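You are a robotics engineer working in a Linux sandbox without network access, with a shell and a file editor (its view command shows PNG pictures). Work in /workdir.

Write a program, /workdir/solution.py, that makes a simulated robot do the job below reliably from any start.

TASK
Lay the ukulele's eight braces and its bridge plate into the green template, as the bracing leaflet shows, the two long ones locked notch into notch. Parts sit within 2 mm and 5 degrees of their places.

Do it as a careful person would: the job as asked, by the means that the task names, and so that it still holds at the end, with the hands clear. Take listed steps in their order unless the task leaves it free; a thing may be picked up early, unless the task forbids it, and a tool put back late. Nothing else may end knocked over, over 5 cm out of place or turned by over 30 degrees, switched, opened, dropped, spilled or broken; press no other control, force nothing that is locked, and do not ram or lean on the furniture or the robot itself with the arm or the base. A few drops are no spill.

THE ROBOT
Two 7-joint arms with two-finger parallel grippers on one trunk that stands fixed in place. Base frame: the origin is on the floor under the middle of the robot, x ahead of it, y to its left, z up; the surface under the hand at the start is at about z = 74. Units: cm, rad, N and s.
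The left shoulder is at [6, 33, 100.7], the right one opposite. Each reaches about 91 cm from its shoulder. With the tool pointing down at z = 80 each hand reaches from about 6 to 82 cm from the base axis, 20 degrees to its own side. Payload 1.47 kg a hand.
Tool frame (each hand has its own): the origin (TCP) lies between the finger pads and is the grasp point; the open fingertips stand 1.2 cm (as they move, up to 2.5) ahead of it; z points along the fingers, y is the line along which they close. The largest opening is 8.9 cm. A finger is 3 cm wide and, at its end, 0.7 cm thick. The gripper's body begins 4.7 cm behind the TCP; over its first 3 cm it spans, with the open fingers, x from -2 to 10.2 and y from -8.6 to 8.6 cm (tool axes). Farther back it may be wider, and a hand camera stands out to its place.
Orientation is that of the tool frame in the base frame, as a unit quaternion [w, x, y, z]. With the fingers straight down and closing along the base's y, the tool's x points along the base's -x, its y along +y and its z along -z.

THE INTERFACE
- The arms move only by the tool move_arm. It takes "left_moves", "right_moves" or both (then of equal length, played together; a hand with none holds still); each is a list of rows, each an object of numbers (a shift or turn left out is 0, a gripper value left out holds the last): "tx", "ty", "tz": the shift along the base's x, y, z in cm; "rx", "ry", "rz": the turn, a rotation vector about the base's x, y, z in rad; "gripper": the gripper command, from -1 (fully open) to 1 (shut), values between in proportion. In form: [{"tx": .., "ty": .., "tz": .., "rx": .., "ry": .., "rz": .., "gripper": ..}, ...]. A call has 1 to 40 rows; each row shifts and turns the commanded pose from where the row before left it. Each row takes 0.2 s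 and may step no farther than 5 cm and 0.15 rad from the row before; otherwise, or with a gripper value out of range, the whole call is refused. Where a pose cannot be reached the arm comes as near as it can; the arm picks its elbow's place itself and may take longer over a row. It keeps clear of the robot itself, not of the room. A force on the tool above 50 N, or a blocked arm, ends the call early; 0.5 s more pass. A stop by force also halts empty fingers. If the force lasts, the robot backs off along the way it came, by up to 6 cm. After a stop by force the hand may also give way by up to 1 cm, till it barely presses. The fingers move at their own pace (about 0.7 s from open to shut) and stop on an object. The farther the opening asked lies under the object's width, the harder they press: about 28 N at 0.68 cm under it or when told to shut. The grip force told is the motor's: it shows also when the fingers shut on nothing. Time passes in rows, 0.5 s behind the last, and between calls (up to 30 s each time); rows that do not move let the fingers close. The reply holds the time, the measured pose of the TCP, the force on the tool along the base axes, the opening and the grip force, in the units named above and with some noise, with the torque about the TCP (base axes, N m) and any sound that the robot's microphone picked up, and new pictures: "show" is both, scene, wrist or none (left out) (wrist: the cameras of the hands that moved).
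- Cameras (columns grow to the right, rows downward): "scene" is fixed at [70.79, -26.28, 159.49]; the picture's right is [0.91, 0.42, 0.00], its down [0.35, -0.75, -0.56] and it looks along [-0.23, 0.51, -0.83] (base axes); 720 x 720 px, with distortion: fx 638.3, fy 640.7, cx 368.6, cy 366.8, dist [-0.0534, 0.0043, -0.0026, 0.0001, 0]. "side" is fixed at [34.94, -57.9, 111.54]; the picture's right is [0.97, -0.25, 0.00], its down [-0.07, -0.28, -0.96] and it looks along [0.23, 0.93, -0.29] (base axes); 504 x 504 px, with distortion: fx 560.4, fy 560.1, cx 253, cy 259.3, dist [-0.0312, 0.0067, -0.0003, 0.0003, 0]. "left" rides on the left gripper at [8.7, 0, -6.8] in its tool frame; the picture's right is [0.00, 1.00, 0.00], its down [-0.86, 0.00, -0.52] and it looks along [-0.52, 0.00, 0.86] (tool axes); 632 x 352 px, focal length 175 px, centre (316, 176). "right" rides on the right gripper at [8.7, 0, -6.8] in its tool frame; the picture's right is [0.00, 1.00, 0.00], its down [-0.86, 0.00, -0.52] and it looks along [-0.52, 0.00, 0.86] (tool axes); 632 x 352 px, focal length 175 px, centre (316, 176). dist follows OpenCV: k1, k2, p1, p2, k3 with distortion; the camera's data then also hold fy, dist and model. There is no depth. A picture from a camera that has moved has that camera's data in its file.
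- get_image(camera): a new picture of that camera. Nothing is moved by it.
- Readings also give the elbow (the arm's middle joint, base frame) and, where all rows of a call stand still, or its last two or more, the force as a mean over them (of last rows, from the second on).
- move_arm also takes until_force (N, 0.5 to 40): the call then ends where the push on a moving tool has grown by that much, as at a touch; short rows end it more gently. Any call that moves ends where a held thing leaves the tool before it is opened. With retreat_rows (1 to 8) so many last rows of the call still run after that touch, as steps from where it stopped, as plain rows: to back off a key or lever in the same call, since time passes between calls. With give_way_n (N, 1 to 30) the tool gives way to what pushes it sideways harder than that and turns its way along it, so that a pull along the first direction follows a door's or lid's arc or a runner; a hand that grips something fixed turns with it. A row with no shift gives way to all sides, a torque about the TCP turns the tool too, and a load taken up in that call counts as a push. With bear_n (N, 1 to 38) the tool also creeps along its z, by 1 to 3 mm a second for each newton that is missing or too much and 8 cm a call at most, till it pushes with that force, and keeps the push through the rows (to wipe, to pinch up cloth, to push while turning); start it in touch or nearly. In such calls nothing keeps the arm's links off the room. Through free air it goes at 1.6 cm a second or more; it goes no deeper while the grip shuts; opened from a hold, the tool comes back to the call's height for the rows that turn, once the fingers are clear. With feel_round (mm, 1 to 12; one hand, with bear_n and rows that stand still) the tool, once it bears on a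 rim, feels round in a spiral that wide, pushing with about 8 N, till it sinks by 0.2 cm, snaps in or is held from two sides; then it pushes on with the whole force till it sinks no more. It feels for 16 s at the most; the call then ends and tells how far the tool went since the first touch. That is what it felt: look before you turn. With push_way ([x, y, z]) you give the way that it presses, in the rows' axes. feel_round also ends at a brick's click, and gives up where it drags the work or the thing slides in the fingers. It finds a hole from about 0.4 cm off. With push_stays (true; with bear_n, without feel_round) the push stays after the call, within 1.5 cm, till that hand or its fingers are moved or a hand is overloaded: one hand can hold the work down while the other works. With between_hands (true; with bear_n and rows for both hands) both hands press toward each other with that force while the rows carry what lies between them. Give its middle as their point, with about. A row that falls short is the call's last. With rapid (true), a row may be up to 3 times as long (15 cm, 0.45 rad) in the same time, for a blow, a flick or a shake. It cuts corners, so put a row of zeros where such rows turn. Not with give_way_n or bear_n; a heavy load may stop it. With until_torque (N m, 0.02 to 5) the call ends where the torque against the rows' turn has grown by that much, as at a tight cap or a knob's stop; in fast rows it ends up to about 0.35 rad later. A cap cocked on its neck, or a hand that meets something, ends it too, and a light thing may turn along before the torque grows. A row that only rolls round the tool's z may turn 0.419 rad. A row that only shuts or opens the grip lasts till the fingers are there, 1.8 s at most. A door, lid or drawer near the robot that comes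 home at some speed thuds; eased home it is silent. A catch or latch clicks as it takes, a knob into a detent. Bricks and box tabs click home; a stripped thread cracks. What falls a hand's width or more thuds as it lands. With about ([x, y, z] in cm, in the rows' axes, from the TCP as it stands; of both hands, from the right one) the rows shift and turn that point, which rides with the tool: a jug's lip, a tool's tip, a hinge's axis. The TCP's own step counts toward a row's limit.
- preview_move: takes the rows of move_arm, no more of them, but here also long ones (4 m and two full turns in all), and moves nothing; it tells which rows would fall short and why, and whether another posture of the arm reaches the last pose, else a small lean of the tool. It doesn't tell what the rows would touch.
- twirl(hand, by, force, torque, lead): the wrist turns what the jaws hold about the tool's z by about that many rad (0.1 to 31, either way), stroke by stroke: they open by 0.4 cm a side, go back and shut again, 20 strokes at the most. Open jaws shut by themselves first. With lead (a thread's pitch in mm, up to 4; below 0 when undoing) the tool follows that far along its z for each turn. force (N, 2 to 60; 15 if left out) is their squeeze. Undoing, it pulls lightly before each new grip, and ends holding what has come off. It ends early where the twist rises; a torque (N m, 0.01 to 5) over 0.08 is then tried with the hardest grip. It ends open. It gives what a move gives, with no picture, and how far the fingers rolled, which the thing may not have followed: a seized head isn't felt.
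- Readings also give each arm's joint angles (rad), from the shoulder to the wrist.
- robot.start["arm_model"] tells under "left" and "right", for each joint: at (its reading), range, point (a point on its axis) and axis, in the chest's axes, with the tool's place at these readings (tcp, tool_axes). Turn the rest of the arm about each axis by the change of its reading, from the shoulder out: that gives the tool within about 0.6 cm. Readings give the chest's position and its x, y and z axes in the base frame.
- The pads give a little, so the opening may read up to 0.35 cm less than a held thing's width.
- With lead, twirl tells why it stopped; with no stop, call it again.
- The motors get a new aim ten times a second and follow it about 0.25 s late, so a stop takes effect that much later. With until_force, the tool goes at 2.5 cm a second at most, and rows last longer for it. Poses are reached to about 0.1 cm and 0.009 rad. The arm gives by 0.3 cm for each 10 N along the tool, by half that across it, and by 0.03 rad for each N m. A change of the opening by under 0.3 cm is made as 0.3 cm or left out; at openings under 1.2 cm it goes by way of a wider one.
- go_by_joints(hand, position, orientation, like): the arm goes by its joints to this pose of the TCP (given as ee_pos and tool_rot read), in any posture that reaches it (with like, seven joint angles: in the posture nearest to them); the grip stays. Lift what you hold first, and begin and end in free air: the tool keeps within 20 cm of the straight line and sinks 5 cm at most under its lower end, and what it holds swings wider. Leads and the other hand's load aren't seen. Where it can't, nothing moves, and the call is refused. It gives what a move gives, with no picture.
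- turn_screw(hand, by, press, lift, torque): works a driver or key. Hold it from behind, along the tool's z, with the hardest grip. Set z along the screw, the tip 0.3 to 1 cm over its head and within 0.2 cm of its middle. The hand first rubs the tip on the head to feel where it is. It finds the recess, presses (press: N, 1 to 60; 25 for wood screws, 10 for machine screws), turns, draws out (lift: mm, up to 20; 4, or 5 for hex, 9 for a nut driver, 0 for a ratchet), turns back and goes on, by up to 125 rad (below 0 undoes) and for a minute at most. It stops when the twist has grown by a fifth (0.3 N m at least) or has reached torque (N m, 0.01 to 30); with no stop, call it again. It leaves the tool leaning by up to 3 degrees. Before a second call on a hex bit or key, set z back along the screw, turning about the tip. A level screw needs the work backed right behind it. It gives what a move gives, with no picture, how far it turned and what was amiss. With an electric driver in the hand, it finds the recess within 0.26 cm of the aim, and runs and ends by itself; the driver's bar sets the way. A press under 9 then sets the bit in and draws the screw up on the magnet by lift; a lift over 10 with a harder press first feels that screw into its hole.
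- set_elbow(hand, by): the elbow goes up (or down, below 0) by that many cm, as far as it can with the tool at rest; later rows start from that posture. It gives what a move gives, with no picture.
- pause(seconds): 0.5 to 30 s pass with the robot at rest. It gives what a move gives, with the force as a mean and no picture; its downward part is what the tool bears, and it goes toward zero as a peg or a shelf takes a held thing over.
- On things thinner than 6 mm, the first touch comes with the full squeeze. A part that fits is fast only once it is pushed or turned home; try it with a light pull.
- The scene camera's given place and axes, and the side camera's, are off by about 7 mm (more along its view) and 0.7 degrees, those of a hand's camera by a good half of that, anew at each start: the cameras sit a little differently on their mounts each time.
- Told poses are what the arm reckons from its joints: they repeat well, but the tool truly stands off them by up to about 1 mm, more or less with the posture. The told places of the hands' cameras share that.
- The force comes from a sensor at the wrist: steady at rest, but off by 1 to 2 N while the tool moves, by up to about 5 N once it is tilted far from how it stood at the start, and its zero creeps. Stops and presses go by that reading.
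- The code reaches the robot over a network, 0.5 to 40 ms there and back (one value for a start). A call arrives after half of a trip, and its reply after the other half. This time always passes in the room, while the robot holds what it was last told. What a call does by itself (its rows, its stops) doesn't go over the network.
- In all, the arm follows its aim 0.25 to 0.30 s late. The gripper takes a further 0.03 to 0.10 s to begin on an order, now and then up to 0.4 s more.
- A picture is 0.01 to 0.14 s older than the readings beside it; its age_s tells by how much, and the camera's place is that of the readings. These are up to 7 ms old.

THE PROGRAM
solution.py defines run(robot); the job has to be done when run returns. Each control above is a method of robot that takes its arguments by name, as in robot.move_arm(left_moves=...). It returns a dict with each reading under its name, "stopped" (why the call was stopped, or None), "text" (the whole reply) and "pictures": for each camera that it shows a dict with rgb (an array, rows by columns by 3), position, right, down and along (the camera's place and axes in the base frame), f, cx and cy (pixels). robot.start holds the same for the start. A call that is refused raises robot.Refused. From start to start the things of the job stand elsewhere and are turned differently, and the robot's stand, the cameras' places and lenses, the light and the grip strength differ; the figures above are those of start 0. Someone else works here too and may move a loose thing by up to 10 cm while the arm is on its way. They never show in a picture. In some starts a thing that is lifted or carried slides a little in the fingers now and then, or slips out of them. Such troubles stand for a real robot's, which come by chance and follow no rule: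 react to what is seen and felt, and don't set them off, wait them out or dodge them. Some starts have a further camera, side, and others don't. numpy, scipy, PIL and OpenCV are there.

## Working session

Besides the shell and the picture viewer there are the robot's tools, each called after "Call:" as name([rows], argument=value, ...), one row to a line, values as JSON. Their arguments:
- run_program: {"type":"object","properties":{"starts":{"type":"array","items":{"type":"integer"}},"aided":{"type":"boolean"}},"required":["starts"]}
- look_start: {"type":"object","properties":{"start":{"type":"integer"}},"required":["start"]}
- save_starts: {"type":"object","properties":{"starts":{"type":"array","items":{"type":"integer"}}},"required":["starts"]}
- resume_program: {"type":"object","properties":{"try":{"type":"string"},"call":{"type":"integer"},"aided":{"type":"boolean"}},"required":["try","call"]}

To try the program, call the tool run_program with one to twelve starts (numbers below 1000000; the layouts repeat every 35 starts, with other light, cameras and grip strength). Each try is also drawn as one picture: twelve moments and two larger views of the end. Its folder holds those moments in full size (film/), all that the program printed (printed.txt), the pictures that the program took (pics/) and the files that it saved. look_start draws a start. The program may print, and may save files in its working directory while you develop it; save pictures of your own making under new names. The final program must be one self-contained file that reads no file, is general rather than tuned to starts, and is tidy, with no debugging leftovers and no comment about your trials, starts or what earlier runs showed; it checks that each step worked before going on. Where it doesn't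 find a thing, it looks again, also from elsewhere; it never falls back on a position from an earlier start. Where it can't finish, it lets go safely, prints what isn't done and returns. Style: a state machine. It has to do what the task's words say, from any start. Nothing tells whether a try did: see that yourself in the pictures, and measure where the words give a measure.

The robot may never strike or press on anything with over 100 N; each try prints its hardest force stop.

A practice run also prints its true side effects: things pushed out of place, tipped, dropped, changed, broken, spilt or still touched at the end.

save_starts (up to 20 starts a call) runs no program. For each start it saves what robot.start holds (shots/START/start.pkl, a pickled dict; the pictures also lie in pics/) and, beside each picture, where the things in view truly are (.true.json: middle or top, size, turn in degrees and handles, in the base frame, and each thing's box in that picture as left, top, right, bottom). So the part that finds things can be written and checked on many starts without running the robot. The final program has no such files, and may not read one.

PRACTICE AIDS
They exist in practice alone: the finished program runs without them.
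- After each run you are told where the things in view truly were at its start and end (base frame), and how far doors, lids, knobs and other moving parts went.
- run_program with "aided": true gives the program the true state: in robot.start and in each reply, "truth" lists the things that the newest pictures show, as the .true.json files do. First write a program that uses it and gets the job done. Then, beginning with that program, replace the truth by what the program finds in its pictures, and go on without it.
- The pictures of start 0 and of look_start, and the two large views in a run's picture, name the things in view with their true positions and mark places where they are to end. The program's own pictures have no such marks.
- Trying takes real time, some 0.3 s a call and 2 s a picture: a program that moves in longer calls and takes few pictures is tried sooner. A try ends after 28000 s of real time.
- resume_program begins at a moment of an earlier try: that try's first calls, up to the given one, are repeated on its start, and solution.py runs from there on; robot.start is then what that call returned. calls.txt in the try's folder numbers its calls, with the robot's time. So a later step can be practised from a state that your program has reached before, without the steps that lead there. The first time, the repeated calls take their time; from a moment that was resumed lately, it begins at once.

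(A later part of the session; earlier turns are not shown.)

Call:
run_program(starts=[0,4,7,10,12,14,22,24], aided=true)

```text
start 0: the program ran to its end; ended at 348 s after 186 calls; force stops 0; side effects: none; picture: runs/013_start0/film.png
truly, at the start (base frame, cm): lower cross brace middle [50.7, 55.6, 74.7], turned 7.0 degrees; upper cross brace middle [69.0, 45.0, 74.7], turned -3.0 degrees; transverse bar middle [60.4, 49.0, 74.8], turned 0.0 degrees; neck brace middle [40.0, 49.5, 74.4], turned -17.0 degrees; long tone bar middle [55.4, -1.1, 74.6], turned -124.0 degrees; short tone bar middle [38.3, 18.7, 74.6], turned 118.0 degrees; finger brace middle [62.7, -5.4, 74.5], turned 99.0 degrees; finger brace middle [63.7, 1.9, 74.5], turned 72.0 degrees; bridge plate middle [68.6, -4.2, 75.0], turned 2.0 degrees; white plug middle [52.0, -18.4, 74.5], turned 90.0 degrees; white plug middle [52.0, -22.6, 74.5], turned 90.0 degrees; plate rest middle [68.6, -4.2, 74.4], turned -88.0 degrees; white lead middle [62.0, -20.4, 74.2]; yellow plug middle [48.9, -31.9, 74.5], turned 0.0 degrees; yellow plug middle [53.1, -31.9, 74.5], turned 0.0 degrees
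truly, at the end (base frame, cm): lower cross brace middle [63.4, 24.2, 76.6], turned -45.0 degrees; upper cross brace middle [60.6, 24.2, 76.6], turned -135.0 degrees; transverse bar middle [61.9, 36.7, 76.6], turned 0.0 degrees; neck brace middle [61.9, 39.4, 76.2], turned 0.0 degrees; long tone bar middle [61.5, 14.7, 76.5], turned -14.0 degrees; short tone bar middle [61.3, 11.3, 76.4], turned 166.0 degrees; finger brace middle [54.5, 22.0, 76.4], turned 135.0 degrees; finger brace middle [69.4, 21.9, 76.4], turned -135.0 degrees; bridge plate middle [62.0, 19.4, 76.3], turned -90.0 degrees; yellow lead middle [51.1, -41.0, 74.2]; yellow plug middle [48.9, -31.9, 74.5], turned 0.0 degrees; yellow plug middle [53.1, -31.9, 74.5], turned 0.0 degrees; white plug middle [52.0, -22.6, 74.5], turned 90.0 degrees; white plug middle [52.0, -18.4, 74.5], turned 90.0 degrees; bracing leaflet middle [86.8, 21.2, 87.3], turned -88.0 degrees; white lead middle [62.0, -20.4, 74.2]
-0.1 -0.1 yaw-0 tilt 0; HELD long ton 0.0 -0.1 0.0 yaw0 tilt 1
H -0.55 -0.18 1.01 F-1,0,1 | A -0.56 -0.18 0.57 F-1,0,1 | B1 -0.59 0.04 0.24 F-1,-1,1 | C -0.61 0.03 0.18 F-0,-1,4 | D1 -0.08 0.03 0.26 F-1,-0,1 | E -0.06 0.02 -0.04 F1,-0,6
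SEEN short to -0.1 -0.1 -0.0 yaw-0 tilt 0; HELD short to -0.1 -0.0 -0.0 yaw0 tilt 1
H -0.59 -0.24 1.01 F-1,0,1 | A -0.62 -0.22 0.51 F-1,0,1 | B1 -0.60 -0.00 0.24 F-1,-1,1 | C -0.60 0.02 0.17 F-0,-1,4 | D1 0.09 0.03 0.20 F-2,0,1 | E 0.09 -0.01 -0.06 F1,-0,5
SEEN finger b 0.0 -0.1 -0.0 yaw1 tilt 0; HELD finger b -0.1 0.0 0.0 yaw0 tilt 3
H -0.54 -0.18 0.94 F-0,1,0 | A -0.59 -0.15 0.55 F-1,1,1 | B1 -0.60 0.04 0.24 F-0,0,1 | C -0.61 0.06 0.20 F1,-0,4 | D1 -0.04 0.03 0.17 F-1,1,2 | E -0.06 0.08 -0.04 F0,-1,7
SEEN finger b -0.0 -0.1 -0.0 yaw0 tilt 0; HELD finger b 0.0 -0.0 -0.1 yaw0 tilt 0
H -0.55 -0.11 0.98 F-0,0,1 | A -0.51 -0.11 0.38 F0,0,1 | B1 -0.54 -0.02 0.39 F0,-1,1 | C -0.51 -0.02 0.32 F1,0,3 | D1 -0.00 -0.02 0.29 F-1,0,1 | E -0.02 -0.05 0.08 F1,1,6

............................................................................................................................................................................................................................................................................................................................................................................................................................................................................................................................................................................................................................................................................................................................................................................................................................................................................................................................................................................................................................................................................................................................................................................................................................................................................................................................................................................................................................................................................................................................................................

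start 4: the program ran to its end; ended at 384 s after 205 calls; force stops 0; side effects: none; picture: runs/013_start4/film.png
truly, at the start (base frame, cm): lower cross brace middle [57.7, 60.1, 74.7], turned 0.0 degrees; upper cross brace middle [60.3, 54.1, 74.7], turned 0.0 degrees; transverse bar middle [62.2, 50.0, 74.8], turned -2.0 degrees; neck brace middle [54.4, 45.9, 74.4], turned 0.0 degrees; long tone bar middle [50.9, 1.1, 74.6], turned -20.0 degrees; short tone bar middle [44.4, 20.7, 74.6], turned 100.0 degrees; finger brace middle [63.9, -2.2, 74.5], turned 67.0 degrees; finger brace middle [52.3, -9.4, 74.5], turned -100.0 degrees; bridge plate middle [71.3, -2.8, 75.0], turned -8.0 degrees; white plug middle [52.0, -18.4, 74.5], turned 90.0 degrees; plate rest middle [71.3, -2.8, 74.4], turned -98.0 degrees; white plug middle [52.0, -22.6, 74.5], turned 90.0 degrees; white lead middle [62.0, -20.5, 74.2]; yellow plug middle [53.1, -32.0, 74.5], turned 0.0 degrees; yellow plug middle [48.9, -32.0, 74.5], turned 0.0 degrees; bracing leaflet middle [86.5, 19.0, 87.3], turned -89.0 degrees
truly, at the end (base frame, cm): lower cross brace middle [63.2, 24.0, 76.7], turned -45.0 degrees; upper cross brace middle [60.6, 24.1, 77.1], turned -134.0 degrees; transverse bar middle [61.9, 36.7, 76.6], turned 0.0 degrees; neck brace middle [62.1, 39.4, 76.2], turned 0.0 degrees; long tone bar middle [61.5, 14.7, 76.5], turned -14.0 degrees; short tone bar middle [61.3, 11.3, 76.4], turned 166.0 degrees; finger brace middle [54.5, 22.0, 76.4], turned 135.0 degrees; finger brace middle [69.4, 21.9, 76.4], turned 46.0 degrees; bridge plate middle [62.2, 19.4, 76.3], turned -90.0 degrees; yellow lead middle [51.0, -41.0, 74.2]; yellow plug middle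 [48.9, -32.0, 74.5], turned 0.0 degrees; yellow plug middle [53.1, -32.0, 74.5], turned 0.0 degrees; white plug middle [52.0, -22.6, 74.5], turned 90.0 degrees; white plug middle [52.0, -18.4, 74.5], turned 90.0 degrees; bracing leaflet middle [86.5, 19.0, 87.3], turned -89.0 degrees; white lead middle [62.0, -20.5, 74.2]
-0.1 -0.1 yaw0 tilt 0; HELD long ton 0.1 0.0 0.0 yaw0 tilt 1
H -0.61 -0.22 0.99 F-1,-0,1 | A -0.56 -0.16 0.55 F-1,-1,1 | B1 -0.58 0.04 0.32 F-1,-1,1 | C -0.60 0.04 0.18 F-1,-1,3 | D1 0.08 0.00 0.27 F-2,-0,1 | E 0.08 0.02 -0.01 F-1,-1,5
SEEN short to 0.1 0.0 -0.0 yaw0 tilt 0; HELD short to 0.0 0.0 -0.0 yaw0 tilt 1
H -0.58 -0.09 1.00 F-1,-0,1 | A -0.59 -0.09 0.19 F-1,0,1 | B1 -0.60 0.01 0.18 F-1,-1,2 | C -0.58 0.01 0.15 F-1,-1,3 | D1 0.12 -0.03 0.20 F-2,-0,1 | E 0.08 -0.02 -0.06 F-1,-0,6
SEEN finger b 0.0 0.0 -0.0 yaw0 tilt 0; HELD finger b 0.0 -0.0 0.1 yaw0 tilt 0
H -0.61 -0.29 0.96 F-1,1,0 | A -0.61 -0.25 0.47 F-1,1,1 | B1 -0.66 -0.06 0.29 F-1,-0,1 | C -0.70 -0.01 0.21 F-0,-1,4 | D1 -0.03 -0.07 0.14 F-2,1,1 | E 0.02 -0.02 -0.01 F0,-1,7
SEEN finger b 0.0 0.0 -0.0 yaw1 tilt 0; HELD finger b 0.0 -0.0 0.1 yaw0 tilt 0
H -0.65 -0.22 1.02 F-0,-0,0 | A -0.67 -0.22 0.41 F-0,-0,1 | B1 -0.61 0.09 0.24 F-1,-2,1 | C -0.66 0.04 0.13 F1,1,4 | D1 0.07 -0.01 0.09 F-1,-0,1 | E 0.07 -0.01 -0.12 F1,1,6

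............................................................................................................................................................................................................................................................................................................................................................................................................................................................................................................................................................................................................................................................................................................................................................................................................................................................................................................................................................................................................................................................................................................................................................................................................................................................................................................................................................................................................................................................................................................................................................

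start 7: the program ran to its end; ended at 331 s after 184 calls; force stops 0; side effects: none; picture: runs/013_start7/film.png
truly, at the start (base frame, cm): lower cross brace middle [65.0, 62.6, 74.7], turned 179.0 degrees; upper cross brace middle [52.0, 59.6, 74.7], turned 180.0 degrees; transverse bar middle [40.5, 43.8, 74.8], turned 37.0 degrees; neck brace middle [58.7, 52.6, 74.4], turned -27.0 degrees; long tone bar middle [38.8, 8.6, 74.6], turned -27.0 degrees; short tone bar middle [74.0, -0.3, 74.6], turned 140.0 degrees; finger brace middle [49.4, 7.8, 74.5], turned 108.0 degrees; finger brace middle [51.3, 2.9, 74.5], turned 158.0 degrees; bridge plate middle [64.9, 3.9, 75.0], turned -3.0 degrees; white plug middle [52.0, -13.4, 74.5], turned 90.0 degrees; white plug middle [52.0, -17.6, 74.5], turned 90.0 degrees; plate rest middle [64.9, 3.9, 74.4], turned -93.0 degrees; white lead middle [62.0, -15.5, 74.2]; yellow plug middle [48.9, -27.0, 74.5], turned 0.0 degrees; yellow plug middle [53.1, -27.0, 74.5], turned 0.0 degrees
truly, at the end (base frame, cm): lower cross brace middle [63.2, 29.0, 76.6], turned -45.0 degrees; upper cross brace middle [60.6, 29.2, 77.0], turned -135.0 degrees; transverse bar middle [62.1, 41.7, 76.6], turned 0.0 degrees; neck brace middle [61.9, 44.4, 76.2], turned 0.0 degrees; long tone bar middle [61.5, 19.7, 76.5], turned -14.0 degrees; short tone bar middle [61.3, 16.3, 76.4], turned 166.0 degrees; finger brace middle [69.4, 26.8, 76.4], turned -135.0 degrees; finger brace middle [54.5, 26.9, 76.4], turned 135.0 degrees; bridge plate middle [62.0, 24.4, 76.3], turned -90.0 degrees; yellow lead middle [51.0, -36.0, 74.2]; yellow plug middle [48.9, -27.0, 74.5], turned 0.0 degrees; yellow plug middle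 [53.1, -27.0, 74.5], turned 0.0 degrees; white plug middle [52.0, -17.6, 74.5], turned 90.0 degrees; bracing leaflet middle [86.1, 27.5, 87.3], turned -91.0 degrees; white plug middle [52.0, -13.4, 74.5], turned 90.0 degrees; white lead middle [62.0, -15.5, 74.2]
0
H -0.59 -0.13 0.99 F-0,0,0 | A -0.58 -0.15 0.53 F-0,0,1 | B1 -0.61 0.09 0.24 F0,-1,1 | C -0.63 0.09 0.17 F1,-1,5 | D1 0.10 0.12 0.24 F-2,-1,0 | E 0.06 0.09 -0.03 F3,-0,8
SEEN short to -0.1 0.0 0.0 yaw-0 tilt 0; > set_aside short tone bar
SEEN short to -0.0 0.1 0.0 yaw-0 tilt 0; HELD short to -0.0 -0.0 -0.0 yaw0 tilt 1
H -0.52 -0.16 0.95 F0,-0,-0 | A -0.56 -0.14 0.68 F0,0,0 | B1 -0.52 0.13 0.40 F-0,-1,0 | C -0.55 0.10 0.31 F-0,-1,3 | D1 0.12 0.10 0.36 F-1,-0,1 | E 0.09 0.09 0.08 F1,-1,5
SEEN finger b -0.0 0.1 0.0 yaw-0 tilt 0; HELD finger b -0.0 0.0 0.0 yaw0 tilt 1
H -0.61 -0.18 0.99 F-0,-0,-0 | A -0.63 -0.13 0.42 F-0,0,0 | B1 -0.62 -0.05 0.28 F-0,-0,1 | C -0.66 -0.03 0.20 F-0,1,3 | D1 0.11 -0.06 0.10 F-2,1,1 | E 0.15 -0.01 -0.06 F1,-1,6
SEEN finger b -0.0 0.1 0.0 yaw-0 tilt 0; HELD finger b 0.0 -0.0 0.1 yaw-0 tilt 1
H -0.57 -0.19 0.86 F1,-0,0 | A -0.55 -0.18 0.80 F1,-0,0 | B1 -0.54 0.18 0.54 F1,-0,1 | C -0.49 0.12 0.20 F2,-1,4 | D1 0.09 0.11 0.23 F-1,-1,0 | E 0.11 0.10 0.05 F2,1,7

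............................................................................................................................................................................................................................................................................................................................................................................................................................................................................................................................................................................................................................................................................................................................................................................................................................................................................................................................................................................................................................................................................................................................................................................................................................................................................................................................................................................................................................................................................................................................................................

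start 10: the program ran to its end; ended at 327 s after 163 calls; force stops 0; side effects: none; picture: runs/013_start10/film.png
truly, at the start (base frame, cm): lower cross brace middle [59.9, 59.1, 74.7], turned -6.0 degrees; upper cross brace middle [63.2, 54.8, 74.7], turned 5.0 degrees; transverse bar middle [59.5, 50.7, 74.8], turned -1.0 degrees; neck brace middle [56.6, 46.5, 74.4], turned -5.0 degrees; long tone bar middle [45.8, 2.5, 74.6], turned 14.0 degrees; short tone bar middle [46.0, 23.4, 74.6], turned -84.0 degrees; finger brace middle [65.7, 2.5, 74.5], turned 29.0 degrees; finger brace middle [74.9, 4.1, 74.5], turned -173.0 degrees; bridge plate middle [68.5, -7.8, 75.0], turned 2.0 degrees; white plug middle [52.0, -18.4, 74.5], turned 90.0 degrees; white plug middle [52.0, -22.6, 74.5], turned 90.0 degrees; plate rest middle [68.5, -7.8, 74.4], turned -88.0 degrees; white lead middle [62.0, -20.5, 74.2]; yellow plug middle [48.9, -32.0, 74.5], turned 0.0 degrees; yellow plug middle [53.1, -32.0, 74.5], turned 0.0 degrees
truly, at the end (base frame, cm): lower cross brace middle [63.4, 24.2, 76.6], turned -45.0 degrees; upper cross brace middle [60.6, 24.2, 76.6], turned -135.0 degrees; transverse bar middle [61.9, 36.7, 76.6], turned 0.0 degrees; neck brace middle [61.9, 39.4, 76.2], turned 0.0 degrees; long tone bar middle [45.8, 2.5, 74.6], turned 14.0 degrees; short tone bar middle [46.0, 23.4, 74.6], turned -84.0 degrees; finger brace middle [65.7, 2.5, 74.5], turned 29.0 degrees; finger brace middle [74.9, 4.1, 74.5], turned -173.0 degrees; bridge plate middle [70.7, -7.6, 75.2], turned 1.0 degrees; yellow lead middle [51.0, -41.0, 74.2]; yellow plug middle [48.9, -32.0, 74.5], turned 0.0 degrees; yellow plug middle [53.1, -32.0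, 74.5], turned 0.0 degrees; white plug middle [52.0, -22.6, 74.5], turned 90.0 degrees; white plug middle [52.0, -18.4, 74.5], turned 90.0 degrees; bracing leaflet middle [88.3, 27.7, 87.3], turned -90.0 degrees; white lead middle [62.0, -20.5, 74.2]
-2,6
notch 0.0 0.88 0.96
SEEN upper cr 0.0 -0.0 -0.1 yaw0 tilt 0; HELD upper cr 0.1 -0.0 -0.1 yaw0 tilt 0
H -0.64 -0.10 1.95 F-0,0,0 | A -0.67 -0.10 1.43 F0,-0,1 | B1 -0.71 0.12 1.04 F0,-0,-0 | D1 0.17 0.05 0.74 F-1,-1,0 | E 0.03 0.08 0.05 F-2,-1,4
SEEN neck bra -0.1 0.0 -0.1 yaw-0 tilt 0; HELD neck bra -0.0 0.0 -0.1 yaw0 tilt 0
H -0.61 -0.18 1.02 F-0,-0,-0 | A -0.66 -0.16 0.48 F-0,0,0 | B1 -0.57 0.04 0.23 F-1,-1,1 | C -0.60 0.03 0.18 F1,-0,4 | D1 0.22 0.02 0.23 F-1,-1,0 | E 0.23 0.01 0.05 F3,-0,8
SEEN transver -0.1 0.1 -0.1 yaw-0 tilt 0; HELD transver 0.0 0.0 -0.0 yaw0 tilt 0
H -0.63 -0.21 1.01 F-1,-0,-0 | A -0.62 -0.18 0.47 F-0,0,-0 | B1 -0.61 0.03 0.33 F-0,-1,0 | C -0.65 0.02 0.14 F0,-0,3 | D1 0.17 0.01 0.18 F-2,-1,0 | E 0.12 0.03 -0.07 F3,0,7
SEEN bridge p 0.3 -0.1 -0.1 yaw1 tilt 0; dropped 0.0 None
> lost bridge plate
SEEN bridge p 0.3 -0.1 -0.1 yaw0 tilt 0; dropped 0.43 None
> lost bridge plate
> search None
> search None
> search None
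Not done: could not find the bridge plate

............................................................................................................................................................................................................................................................................................................................................................................................................................................................................................................................................................................................................................................................................................................................................................................................................................................................................................................................................................................................................................................................................................................................................................................................................................................................................................................................................................................................................................................................................................................................................................

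start 12: the program ran to its end; ended at 430 s after 234 calls; force stops 0; side effects: none; picture: runs/013_start12/film.png
truly, at the start (base frame, cm): lower cross brace middle [64.2, 59.5, 74.7], turned 3.0 degrees; upper cross brace middle [64.4, 54.9, 74.7], turned -7.0 degrees; transverse bar middle [60.5, 50.4, 74.8], turned -2.0 degrees; neck brace middle [56.4, 46.4, 74.4], turned 8.0 degrees; long tone bar middle [49.7, -10.5, 74.6], turned -175.0 degrees; short tone bar middle [43.1, 7.4, 74.6], turned 130.0 degrees; finger brace middle [75.3, -7.1, 74.5], turned 25.0 degrees; finger brace middle [65.9, -9.3, 74.5], turned -13.0 degrees; bridge plate middle [57.6, -1.2, 75.0], turned -29.0 degrees; white plug middle [52.0, -18.4, 74.5], turned 90.0 degrees; plate rest middle [57.6, -1.2, 74.4], turned -119.0 degrees; white plug middle [52.0, -22.6, 74.5], turned 90.0 degrees; yellow plug middle [48.9, -31.9, 74.5], turned 0.0 degrees; white lead middle [62.0, -20.4, 74.2]; yellow plug middle [53.1, -31.9, 74.5], turned 0.0 degrees; bracing leaflet middle [87.1, 27.2, 87.3], turned -89.0 degrees
truly, at the end (base frame, cm): lower cross brace middle [63.2, 24.1, 76.7], turned -45.0 degrees; upper cross brace middle [60.6, 24.1, 77.1], turned -133.0 degrees; transverse bar middle [61.9, 36.7, 76.6], turned 0.0 degrees; neck brace middle [62.1, 39.5, 76.2], turned 0.0 degrees; long tone bar middle [61.5, 14.7, 76.5], turned -14.0 degrees; short tone bar middle [61.3, 11.3, 76.4], turned 166.0 degrees; finger brace middle [54.5, 22.0, 76.4], turned 135.0 degrees; finger brace middle [69.4, 21.8, 76.4], turned 45.0 degrees; bridge plate middle [62.0, 19.5, 76.3], turned -90.0 degrees; yellow lead middle [51.1, -41.0, 74.2]; yellow plug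 middle [48.9, -31.9, 74.5], turned 0.0 degrees; yellow plug middle [53.1, -31.9, 74.5], turned 0.0 degrees; white plug middle [52.0, -22.6, 74.5], turned 90.0 degrees; white plug middle [52.0, -18.4, 74.5], turned 90.0 degrees; bracing leaflet middle [87.1, 27.2, 87.3], turned -89.0 degrees; white lead middle [62.0, -20.4, 74.2]
-0.62 0.10 0.24 F-0,-1,1 | C -0.64 0.08 0.17 F-0,-1,3 | D1 0.18 0.11 0.21 F-1,-1,1 | E 0.12 0.12 -0.02 F-0,-0,5
SEEN short to 0.0 0.0 -0.0 yaw0 tilt 0; HELD short to -0.1 -0.1 -0.0 yaw-0 tilt 1
H -0.61 -0.22 1.02 F0,-0,0 | A -0.62 -0.19 0.54 F-0,-0,1 | B1 -0.59 0.11 0.21 F-0,-2,0 | C -0.62 0.08 0.16 F0,-1,4 | D1 0.09 0.11 0.20 F-1,-1,0 | E 0.04 0.08 -0.06 F1,-1,6
SEEN finger b 0.1 0.0 -0.0 yaw0 tilt 0; > set_aside finger brace
SEEN finger b 0.1 -0.1 -0.0 yaw1 tilt 0; HELD finger b -0.1 -0.0 0.0 yaw0 tilt 0
H -0.64 -0.17 0.98 F0,0,0 | A -0.66 -0.16 0.49 F-0,0,1 | B1 -0.65 0.02 0.27 F0,-1,1 | C -0.70 0.01 0.19 F0,-1,3 | D1 0.05 0.02 0.14 F-1,-0,1 | E 0.06 0.02 -0.04 F1,-3,7
SEEN finger b -0.1 0.0 -0.0 yaw0 tilt 0; > set_aside finger brace
SEEN finger b -0.1 -0.1 -0.0 yaw1 tilt 0; HELD finger b 0.0 -0.0 -0.1 yaw0 tilt 0
H -0.65 -0.16 0.99 F0,-0,0 | A -0.64 -0.12 0.51 F0,-0,0 | B1 -0.64 0.12 0.33 F-0,-1,0 | C -0.66 0.11 0.26 F2,0,4 | D1 0.14 0.12 0.15 F-1,-1,1 | E 0.14 0.11 -0.01 F3,1,7

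............................................................................................................................................................................................................................................................................................................................................................................................................................................................................................................................................................................................................................................................................................................................................................................................................................................................................................................................................................................................................................................................................................................................................................................................................................................................................................................................................................................................................................................................................................................................................................

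start 14: the program ran to its end; ended at 388 s after 213 calls; force stops 0; side effects: none; picture: runs/013_start14/film.png
truly, at the start (base frame, cm): lower cross brace middle [59.1, 59.0, 74.7], turned -2.0 degrees; upper cross brace middle [65.3, 54.6, 74.7], turned 4.0 degrees; transverse bar middle [57.7, 50.6, 74.8], turned -2.0 degrees; neck brace middle [66.7, 46.2, 74.4], turned 165.0 degrees; long tone bar middle [50.4, -3.3, 74.6], turned -161.0 degrees; short tone bar middle [44.8, -8.9, 74.6], turned 9.0 degrees; finger brace middle [65.8, -6.1, 74.5], turned -36.0 degrees; finger brace middle [65.2, -10.4, 74.5], turned 142.0 degrees; bridge plate middle [74.7, -4.8, 75.0], turned 30.0 degrees; white plug middle [52.0, -18.4, 74.5], turned 90.0 degrees; white plug middle [52.0, -22.6, 74.5], turned 90.0 degrees; white lead middle [62.0, -20.4, 74.2]; yellow plug middle [48.9, -31.9, 74.5], turned 0.0 degrees; yellow plug middle [53.1, -31.9, 74.5], turned 0.0 degrees; plate rest middle [74.7, -4.8, 74.4], turned -60.0 degrees; yellow lead middle [51.1, -41.0, 74.2]
truly, at the end (base frame, cm): lower cross brace middle [63.2, 24.0, 76.7], turned -45.0 degrees; upper cross brace middle [60.6, 24.1, 77.1], turned -134.0 degrees; transverse bar middle [61.9, 36.7, 76.6], turned 0.0 degrees; neck brace middle [61.9, 39.4, 76.2], turned -180.0 degrees; long tone bar middle [61.5, 14.7, 76.5], turned -14.0 degrees; short tone bar middle [61.3, 11.3, 76.4], turned 166.0 degrees; finger brace middle [69.4, 21.9, 76.4], turned 45.0 degrees; finger brace middle [54.5, 21.9, 76.4], turned 135.0 degrees; bridge plate middle [62.0, 19.5, 76.3], turned -90.0 degrees; yellow lead middle [51.1, -41.0, 74.2]; yellow plug middle [48.9, -31.9,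 74.5], turned 0.0 degrees; yellow plug middle [53.1, -31.9, 74.5], turned 0.0 degrees; white plug middle [52.0, -22.6, 74.5], turned 90.0 degrees; bracing leaflet middle [86.0, 27.1, 87.3], turned -91.0 degrees; white plug middle [52.0, -18.4, 74.5], turned 90.0 degrees; white lead middle [62.0, -20.4, 74.2]
3 -0.20 0.98 F-0,-0,-0 | A -0.64 -0.20 0.57 F-0,-0,1 | B1 -0.62 0.10 0.26 F0,-1,0 | C -0.66 0.10 0.19 F1,-1,4 | D1 0.09 0.08 0.21 F-1,-1,1 | E 0.02 0.07 -0.00 F2,-1,5
SEEN short to -0.0 -0.1 -0.0 yaw0 tilt 0; HELD short to -0.1 0.0 0.0 yaw0 tilt 1
H -0.67 -0.21 0.98 F-0,0,-0 | A -0.71 -0.20 0.52 F-0,-0,0 | B1 -0.67 0.09 0.24 F-0,-1,-0 | C -0.69 0.07 0.18 F1,-0,4 | D1 0.04 0.08 0.22 F-1,-1,1 | E -0.01 0.08 -0.06 F2,-1,8
SEEN finger b -0.1 -0.0 -0.0 yaw0 tilt 0; HELD finger b -0.1 -0.0 0.1 yaw0 tilt 0
H -0.59 -0.18 1.03 F-0,0,0 | A -0.59 -0.18 0.48 F-0,0,0 | B1 -0.57 0.01 0.27 F-1,-0,1 | C -0.62 0.06 0.20 F1,-3,3 | D1 0.09 0.06 0.13 F-2,-0,0 | E 0.09 0.07 -0.04 F2,-2,6
SEEN finger b -0.1 0.1 -0.0 yaw0 tilt 0; > set_aside finger brace
SEEN finger b -0.1 0.0 -0.0 yaw0 tilt 0; HELD finger b -0.1 -0.0 0.0 yaw0 tilt 0
H -0.61 -0.18 1.04 F-0,-0,-0 | A -0.61 -0.26 0.49 F-1,-1,-1 | B1 -0.55 0.10 0.25 F-1,-2,0 | C -0.58 0.09 0.20 F0,-0,3 | D1 0.06 0.12 0.11 F-1,-1,0 | E -0.01 0.11 -0.06 F1,1,4

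............................................................................................................................................................................................................................................................................................................................................................................................................................................................................................................................................................................................................................................................................................................................................................................................................................................................................................................................................................................................................................................................................................................................................................................................................................................................................................................................................................................................................................................................................................................................................................

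start 22: the program ran to its end; ended at 348 s after 194 calls; force stops 0; side effects: none; picture: runs/013_start22/film.png
truly, at the start (base frame, cm): lower cross brace middle [50.5, 58.2, 74.7], turned -175.0 degrees; upper cross brace middle [60.1, 54.2, 74.7], turned 1.0 degrees; transverse bar middle [76.7, 50.7, 74.8], turned 1.0 degrees; neck brace middle [60.5, 49.7, 74.4], turned -165.0 degrees; long tone bar middle [57.6, 2.1, 74.6], turned 11.0 degrees; short tone bar middle [79.2, -3.5, 74.6], turned 117.0 degrees; finger brace middle [41.8, 7.1, 74.5], turned 179.0 degrees; finger brace middle [52.6, -7.7, 74.5], turned 133.0 degrees; bridge plate middle [63.7, -7.3, 75.0], turned -9.0 degrees; white plug middle [52.0, -18.4, 74.5], turned 90.0 degrees; white plug middle [52.0, -22.6, 74.5], turned 90.0 degrees; plate rest middle [63.7, -7.3, 74.4], turned -99.0 degrees; white lead middle [62.0, -20.4, 74.2]; yellow plug middle [48.9, -31.9, 74.5], turned 0.0 degrees
truly, at the end (base frame, cm): lower cross brace middle [63.2, 24.0, 76.7], turned -45.0 degrees; upper cross brace middle [60.6, 24.1, 77.1], turned -133.0 degrees; transverse bar middle [62.0, 36.7, 76.6], turned 0.0 degrees; neck brace middle [62.1, 39.4, 76.2], turned -180.0 degrees; long tone bar middle [61.5, 14.7, 76.5], turned 166.0 degrees; short tone bar middle [61.3, 11.3, 76.4], turned 166.0 degrees; finger brace middle [69.4, 21.9, 76.4], turned -136.0 degrees; finger brace middle [54.5, 22.0, 76.4], turned 135.0 degrees; bridge plate middle [62.1, 19.6, 76.3], turned -90.0 degrees; yellow lead middle [51.1, -41.0, 74.2]; yellow plug middle [48.9, -31.9, 74.5], turned 0.0 degrees; yellow plug middle [53.1, -31.9, 74.5], turned 0.0 degrees; white plug middle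 [52.0, -22.6, 74.5], turned 90.0 degrees; white plug middle [52.0, -18.4, 74.5], turned 90.0 degrees; bracing leaflet middle [88.4, 24.5, 87.3], turned -90.0 degrees; white lead middle [62.0, -20.4, 74.2]
yaw0 tilt 1
H -0.57 -0.15 0.97 F0,0,1 | A -0.60 -0.14 0.52 F0,0,1 | B1 -0.49 0.10 0.27 F0,-2,1 | C -0.54 0.08 0.17 F-1,-0,3 | D1 0.29 0.10 0.24 F-1,-1,0 | E 0.28 0.07 -0.03 F0,-1,5
SEEN short to -0.0 0.1 -0.0 yaw-0 tilt 0; > set_aside short tone bar
SEEN short to 0.1 -0.0 -0.0 yaw0 tilt 0; HELD short to 0.0 -0.1 -0.0 yaw0 tilt 0
H -0.62 -0.12 0.98 F0,-0,0 | A -0.63 -0.11 0.52 F-0,0,1 | B1 -0.67 0.08 0.24 F0,-1,1 | C -0.76 0.08 0.16 F1,-1,4 | D1 0.12 0.09 0.21 F-1,-0,1 | E 0.06 0.06 -0.04 F2,-1,8
SEEN finger b 0.0 0.0 -0.0 yaw-0 tilt 0; HELD finger b 0.1 -0.0 0.0 yaw0 tilt 1
H -0.64 -0.15 0.80 F1,-0,0 | A -0.64 -0.11 0.46 F0,0,1 | B1 -0.66 -0.00 0.45 F0,-0,1 | C -0.71 0.02 0.29 F-0,-0,3 | D1 0.06 -0.07 0.29 F-1,-0,1 | E 0.05 -0.04 0.14 F2,-3,7
SEEN finger b 0.0 0.0 -0.0 yaw0 tilt 0; HELD finger b 0.0 0.1 0.0 yaw0 tilt 3
H -0.61 -0.20 1.05 F0,0,0 | A -0.65 -0.21 0.50 F0,0,0 | B1 -0.55 0.10 0.25 F-0,-1,1 | C -0.59 0.11 0.22 F1,1,3 | D1 0.12 0.06 0.13 F-0,-0,0 | E 0.10 0.03 -0.06 F2,1,6

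............................................................................................................................................................................................................................................................................................................................................................................................................................................................................................................................................................................................................................................................................................................................................................................................................................................................................................................................................................................................................................................................................................................................................................................................................................................................................................................................................................................................................................................................................................................................................................

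start 24: the program ran to its end; ended at 359 s after 196 calls; force stops 0; side effects: none; picture: runs/013_start24/film.png
truly, at the start (base frame, cm): lower cross brace middle [46.6, 59.3, 74.7], turned -6.0 degrees; upper cross brace middle [56.8, 53.7, 74.7], turned 3.0 degrees; transverse bar middle [67.2, 50.4, 74.8], turned 1.0 degrees; neck brace middle [67.3, 46.0, 74.4], turned 4.0 degrees; long tone bar middle [39.7, 4.8, 74.6], turned -91.0 degrees; short tone bar middle [44.8, 5.3, 74.6], turned -72.0 degrees; finger brace middle [66.8, -9.7, 74.5], turned -123.0 degrees; finger brace middle [56.3, 0.0, 74.5], turned 26.0 degrees; bridge plate middle [66.0, -0.5, 75.0], turned 24.0 degrees; white plug middle [52.0, -18.4, 74.5], turned 90.0 degrees; plate rest middle [66.0, -0.5, 74.4], turned -66.0 degrees; white plug middle [52.0, -22.6, 74.5], turned 90.0 degrees; white lead middle [62.0, -20.4, 74.2]; yellow plug middle [48.9, -31.9, 74.5], turned 0.0 degrees; yellow plug middle [53.1, -31.9, 74.5], turned 0.0 degrees
truly, at the end (base frame, cm): lower cross brace middle [63.3, 24.3, 76.6], turned -45.0 degrees; upper cross brace middle [60.5, 24.3, 76.6], turned -135.0 degrees; transverse bar middle [61.9, 36.7, 76.6], turned 0.0 degrees; neck brace middle [62.1, 39.5, 76.2], turned 0.0 degrees; long tone bar middle [61.5, 14.7, 76.5], turned -14.0 degrees; short tone bar middle [61.3, 11.3, 76.4], turned -14.0 degrees; finger brace middle [53.5, 22.1, 76.8], turned -45.0 degrees; finger brace middle [69.4, 21.9, 76.4], turned -135.0 degrees; bridge plate middle [62.1, 19.5, 76.3], turned -90.0 degrees; yellow lead middle [51.1, -41.0, 74.2]; yellow plug middle [48.9, -31.9, 74.5], turned 0.0 degrees; yellow plug middle [53.1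, -31.9, 74.5], turned 0.0 degrees; white plug middle [52.0, -22.6, 74.5], turned 90.0 degrees; white plug middle [52.0, -18.4, 74.5], turned 90.0 degrees; bracing leaflet middle [85.8, 23.1, 87.3], turned -90.0 degrees; white lead middle [62.0, -20.4, 74.2]
 0.1 yaw0 tilt 0
H -0.59 -0.22 1.04 F0,-0,-0 | A -0.61 -0.20 0.51 F0,-0,0 | B1 -0.56 0.01 0.21 F0,-2,0 | C -0.60 0.03 0.15 F2,-1,4 | D1 0.06 0.04 0.21 F-1,-1,1 | E 0.02 0.02 -0.07 F2,-1,6
SEEN short to 0.0 -0.0 0.0 yaw1 tilt 0; HELD short to -0.1 0.0 0.1 yaw0 tilt 2
H -0.56 -0.20 1.02 F0,-0,-0 | A -0.56 -0.18 0.50 F0,0,0 | B1 -0.60 0.01 0.18 F0,-1,0 | C -0.62 -0.00 0.11 F1,-0,4 | D1 0.05 0.02 0.14 F-1,-1,1 | E 0.04 0.03 -0.07 F3,-1,7
SEEN finger b -0.0 0.0 0.0 yaw0 tilt 0; HELD finger b 0.0 0.0 0.0 yaw0 tilt 1
H -0.56 -0.13 1.03 F0,-0,-0 | A -0.56 -0.10 0.50 F0,-0,0 | B1 -0.58 0.05 0.39 F-0,-0,0 | C -0.63 0.04 0.23 F-0,-0,3 | D1 -0.00 0.01 0.23 F-1,0,0 | E -0.01 0.03 0.10 F2,-3,6
SEEN finger b 0.2 0.1 0.0 yaw0 tilt 0; > set_aside finger brace
SEEN finger b 0.1 -0.0 0.0 yaw0 tilt 0; HELD finger b -0.1 -0.0 -0.0 yaw0 tilt 0
H -0.67 -0.20 1.34 F2,1,5 | A -0.68 -0.21 1.37 F1,0,1 | B0 -0.62 0.56 1.31 F1,-2,3 | C -0.68 0.63 1.28 F1,0,4 | D0 0.87 0.61 0.50 F-1,1,3 | E 0.89 0.59 0.36 F2,1,7

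............................................................................................................................................................................................................................................................................................................................................................................................................................................................................................................................................................................................................................................................................................................................................................................................................................................................................................................................................................................................................................................................................................................................................................................................................................................................................................................................................................................................................................................................................................................................................................
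```

```bash
cd /workdir; for s in 0 4; do echo == $s; grep -v '^\.\.\.' runs/013_start$s/printed.txt | cut -c1-260; done
```

```text
== 0
notch 0.76 0.03 0.85
SEEN lower cr 0.1 0.1 -0.1 yaw1 tilt 0; HELD lower cr 0.1 0.0 -0.0 yaw-0 tilt 0
H -0.68 -0.05 0.96 F-0,0,1 | A -0.65 -0.03 0.50 F-1,-0,1 | B1 -0.66 0.12 0.28 F-1,-1,1 | C -0.64 0.13 0.18 F-1,-0,3 | D1 -0.03 0.14 0.14 F0,0,0 | E 0.01 0.16 -0.03 F-3,-2,7
notch -0.03 -0.88 0.87
SEEN upper cr 0.3 0.2 -0.1 yaw-0 tilt 0; HELD upper cr 0.3 -0.0 -0.0 yaw-0 tilt 0
H -0.69 -0.09 1.97 F-0,1,0 | A -0.66 -0.08 1.40 F-0,0,1 | B1 -0.73 0.11 0.97 F-0,-0,0 | D1 -0.22 0.05 0.66 F-2,-0,1 | E -0.29 0.09 -0.00 F-1,-1,6
SEEN neck bra -0.1 -0.1 -0.0 yaw1 tilt 0; HELD neck bra -0.1 0.0 -0.0 yaw0 tilt 0
H -0.66 -0.20 0.93 F-1,0,0 | A -0.72 -0.23 0.52 F-1,0,1 | B1 -0.63 -0.04 0.32 F-0,-1,1 | C -0.65 -0.04 0.19 F1,-1,3 | D1 0.08 -0.04 0.23 F-3,-0,1 | E 0.09 -0.03 0.14 F1,-0,7
SEEN transver -0.2 -0.1 -0.0 yaw0 tilt 0; HELD transver -0.2 -0.0 0.0 yaw0 tilt 1
H -0.63 -0.17 0.95 F-1,0,0 | A -0.65 -0.13 0.43 F-1,1,0 | B1 -0.62 -0.06 0.28 F-1,-1,1 | C -0.60 -0.05 0.14 F-1,-0,3 | D1 0.13 -0.08 0.26 F-1,0,1 | E 0.14 -0.08 -0.03 F-1,0,5
SEEN bridge p 0.4 -0.2 -0.0 yaw-0 tilt 0; > set_aside bridge plate
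SEEN bridge p 0.1 -0.0 -0.0 yaw0 tilt 0; HELD bridge p 0.1 0.0 -0.0 yaw0 tilt 0
H 0.06 -0.46 0.95 F-0,-0,0 | A 0.01 -0.51 0.38 F-0,-0,1 | B1 -0.03 -0.48 0.42 F0,-0,1 | C 0.06 -0.49 0.38 F-1,-0,4
SEEN long ton 0.0 -0.1 -0.1 yaw-0 tilt 0; HELD long ton 0.0 -0.1 0.0 yaw0 tilt 1
H -0.55 -0.18 1.01 F-1,0,1 | A -0.56 -0.18 0.57 F-1,0,1 | B1 -0.59 0.04 0.24 F-1,-1,1 | C -0.61 0.03 0.18 F-0,-1,4 | D1 -0.08 0.03 0.26 F-1,-0,1 | E -0.06 0.02 -0.04 F1,-0,6
SEEN short to -0.1 -0.1 -0.0 yaw-0 tilt 0; HELD short to -0.1 -0.0 -0.0 yaw0 tilt 1
H -0.59 -0.24 1.01 F-1,0,1 | A -0.62 -0.22 0.51 F-1,0,1 | B1 -0.60 -0.00 0.24 F-1,-1,1 | C -0.60 0.02 0.17 F-0,-1,4 | D1 0.09 0.03 0.20 F-2,0,1 | E 0.09 -0.01 -0.06 F1,-0,5
SEEN finger b 0.0 -0.1 -0.0 yaw1 tilt 0; HELD finger b -0.1 0.0 0.0 yaw0 tilt 3
H -0.54 -0.18 0.94 F-0,1,0 | A -0.59 -0.15 0.55 F-1,1,1 | B1 -0.60 0.04 0.24 F-0,0,1 | C -0.61 0.06 0.20 F1,-0,4 | D1 -0.04 0.03 0.17 F-1,1,2 | E -0.06 0.08 -0.04 F0,-1,7
SEEN finger b -0.0 -0.1 -0.0 yaw0 tilt 0; HELD finger b 0.0 -0.0 -0.1 yaw0 tilt 0
H -0.55 -0.11 0.98 F-0,0,1 | A -0.51 -0.11 0.38 F0,0,1 | B1 -0.54 -0.02 0.39 F0,-1,1 | C -0.51 -0.02 0.32 F1,0,3 | D1 -0.00 -0.02 0.29 F-1,0,1 | E -0.02 -0.05 0.08 F1,1,6

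== 4
notch 0.0 -0.88 0.99
notch -0.9 -0.03 0.95
SEEN lower cr -0.1 0.0 -0.1 yaw-0 tilt 0; > set_aside lower cross brace
SEEN lower cr -0.0 -0.1 -0.1 yaw-0 tilt 0; HELD lower cr -0.1 -0.0 0.0 yaw0 tilt 1
H -0.65 -0.16 1.01 F-0,0,-0 | A -0.64 -0.08 0.26 F-0,1,-1 | B1 -0.60 -0.06 0.23 F-0,1,-0 | C -0.52 -0.04 0.13 F-0,1,3 | D1 0.05 -0.06 0.06 F-0,1,0 | E 0.06 -0.04 -0.05 F-2,-1,7
SEEN upper cr -0.1 0.1 -0.1 yaw0 tilt 0; HELD upper cr -0.0 0.0 0.0 yaw-0 tilt 0
H -0.75 -0.13 2.07 F-1,0,-0 | A -0.79 -0.16 1.43 F-1,-0,1 | B1 -0.76 0.01 1.07 F-1,-0,0 | D1 0.51 0.01 0.94 F-2,-0,1 | E 0.29 -0.02 0.57 F-3,1,5
SEEN neck bra -0.0 0.0 -0.0 yaw1 tilt 0; HELD neck bra -0.0 0.0 0.0 yaw0 tilt 0
H -0.64 -0.17 0.99 F0,0,0 | A -0.54 -0.15 0.55 F-0,0,1 | B1 -0.57 0.14 0.31 F0,-0,0 | C -0.53 0.12 0.18 F0,-0,4 | D1 0.02 0.13 0.20 F-0,-0,1 | E -0.01 0.15 0.05 F-2,-0,6
SEEN transver 0.1 -0.0 -0.0 yaw1 tilt 0; HELD transver 0.1 0.0 -0.1 yaw0 tilt 0
H -0.54 -0.09 0.97 F-0,-0,1 | A -0.55 -0.12 0.29 F-1,-0,1 | B1 -0.52 -0.04 0.33 F-1,-1,1 | C -0.53 -0.03 0.17 F0,-1,4 | D1 0.12 -0.08 0.22 F-2,-0,1 | E 0.12 -0.08 -0.04 F1,-0,7
SEEN bridge p -0.1 0.2 -0.0 yaw-1 tilt 0; > set_aside bridge plate
SEEN bridge p 0.1 0.1 -0.0 yaw-0 tilt 0; HELD bridge p 0.0 0.1 0.1 yaw-0 tilt 0
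H -0.04 -0.54 1.01 F1,0,0 | A -0.01 -0.53 0.29 F0,0,0 | B1 -0.02 -0.50 0.31 F1,-1,1 | C 0.08 -0.53 0.34 F-0,0,5
SEEN long ton 0.0 -0.1 -0.1 yaw0 tilt 0; HELD long ton 0.1 0.0 0.0 yaw0 tilt 1
H -0.61 -0.22 0.99 F-1,-0,1 | A -0.56 -0.16 0.55 F-1,-1,1 | B1 -0.58 0.04 0.32 F-1,-1,1 | C -0.60 0.04 0.18 F-1,-1,3 | D1 0.08 0.00 0.27 F-2,-0,1 | E 0.08 0.02 -0.01 F-1,-1,5
SEEN short to 0.1 0.0 -0.0 yaw0 tilt 0; HELD short to 0.0 0.0 -0.0 yaw0 tilt 1
H -0.58 -0.09 1.00 F-1,-0,1 | A -0.59 -0.09 0.19 F-1,0,1 | B1 -0.60 0.01 0.18 F-1,-1,2 | C -0.58 0.01 0.15 F-1,-1,3 | D1 0.12 -0.03 0.20 F-2,-0,1 | E 0.08 -0.02 -0.06 F-1,-0,6
SEEN finger b 0.0 0.0 -0.0 yaw0 tilt 0; HELD finger b 0.0 -0.0 0.1 yaw0 tilt 0
H -0.61 -0.29 0.96 F-1,1,0 | A -0.61 -0.25 0.47 F-1,1,1 | B1 -0.66 -0.06 0.29 F-1,-0,1 | C -0.70 -0.01 0.21 F-0,-1,4 | D1 -0.03 -0.07 0.14 F-2,1,1 | E 0.02 -0.02 -0.01 F0,-1,7
SEEN finger b 0.0 0.0 -0.0 yaw1 tilt 0; HELD finger b 0.0 -0.0 0.1 yaw0 tilt 0
H -0.65 -0.22 1.02 F-0,-0,0 | A -0.67 -0.22 0.41 F-0,-0,1 | B1 -0.61 0.09 0.24 F-1,-2,1 | C -0.66 0.04 0.13 F1,1,4 | D1 0.07 -0.01 0.09 F-1,-0,1 | E 0.07 -0.01 -0.12 F1,1,6
```

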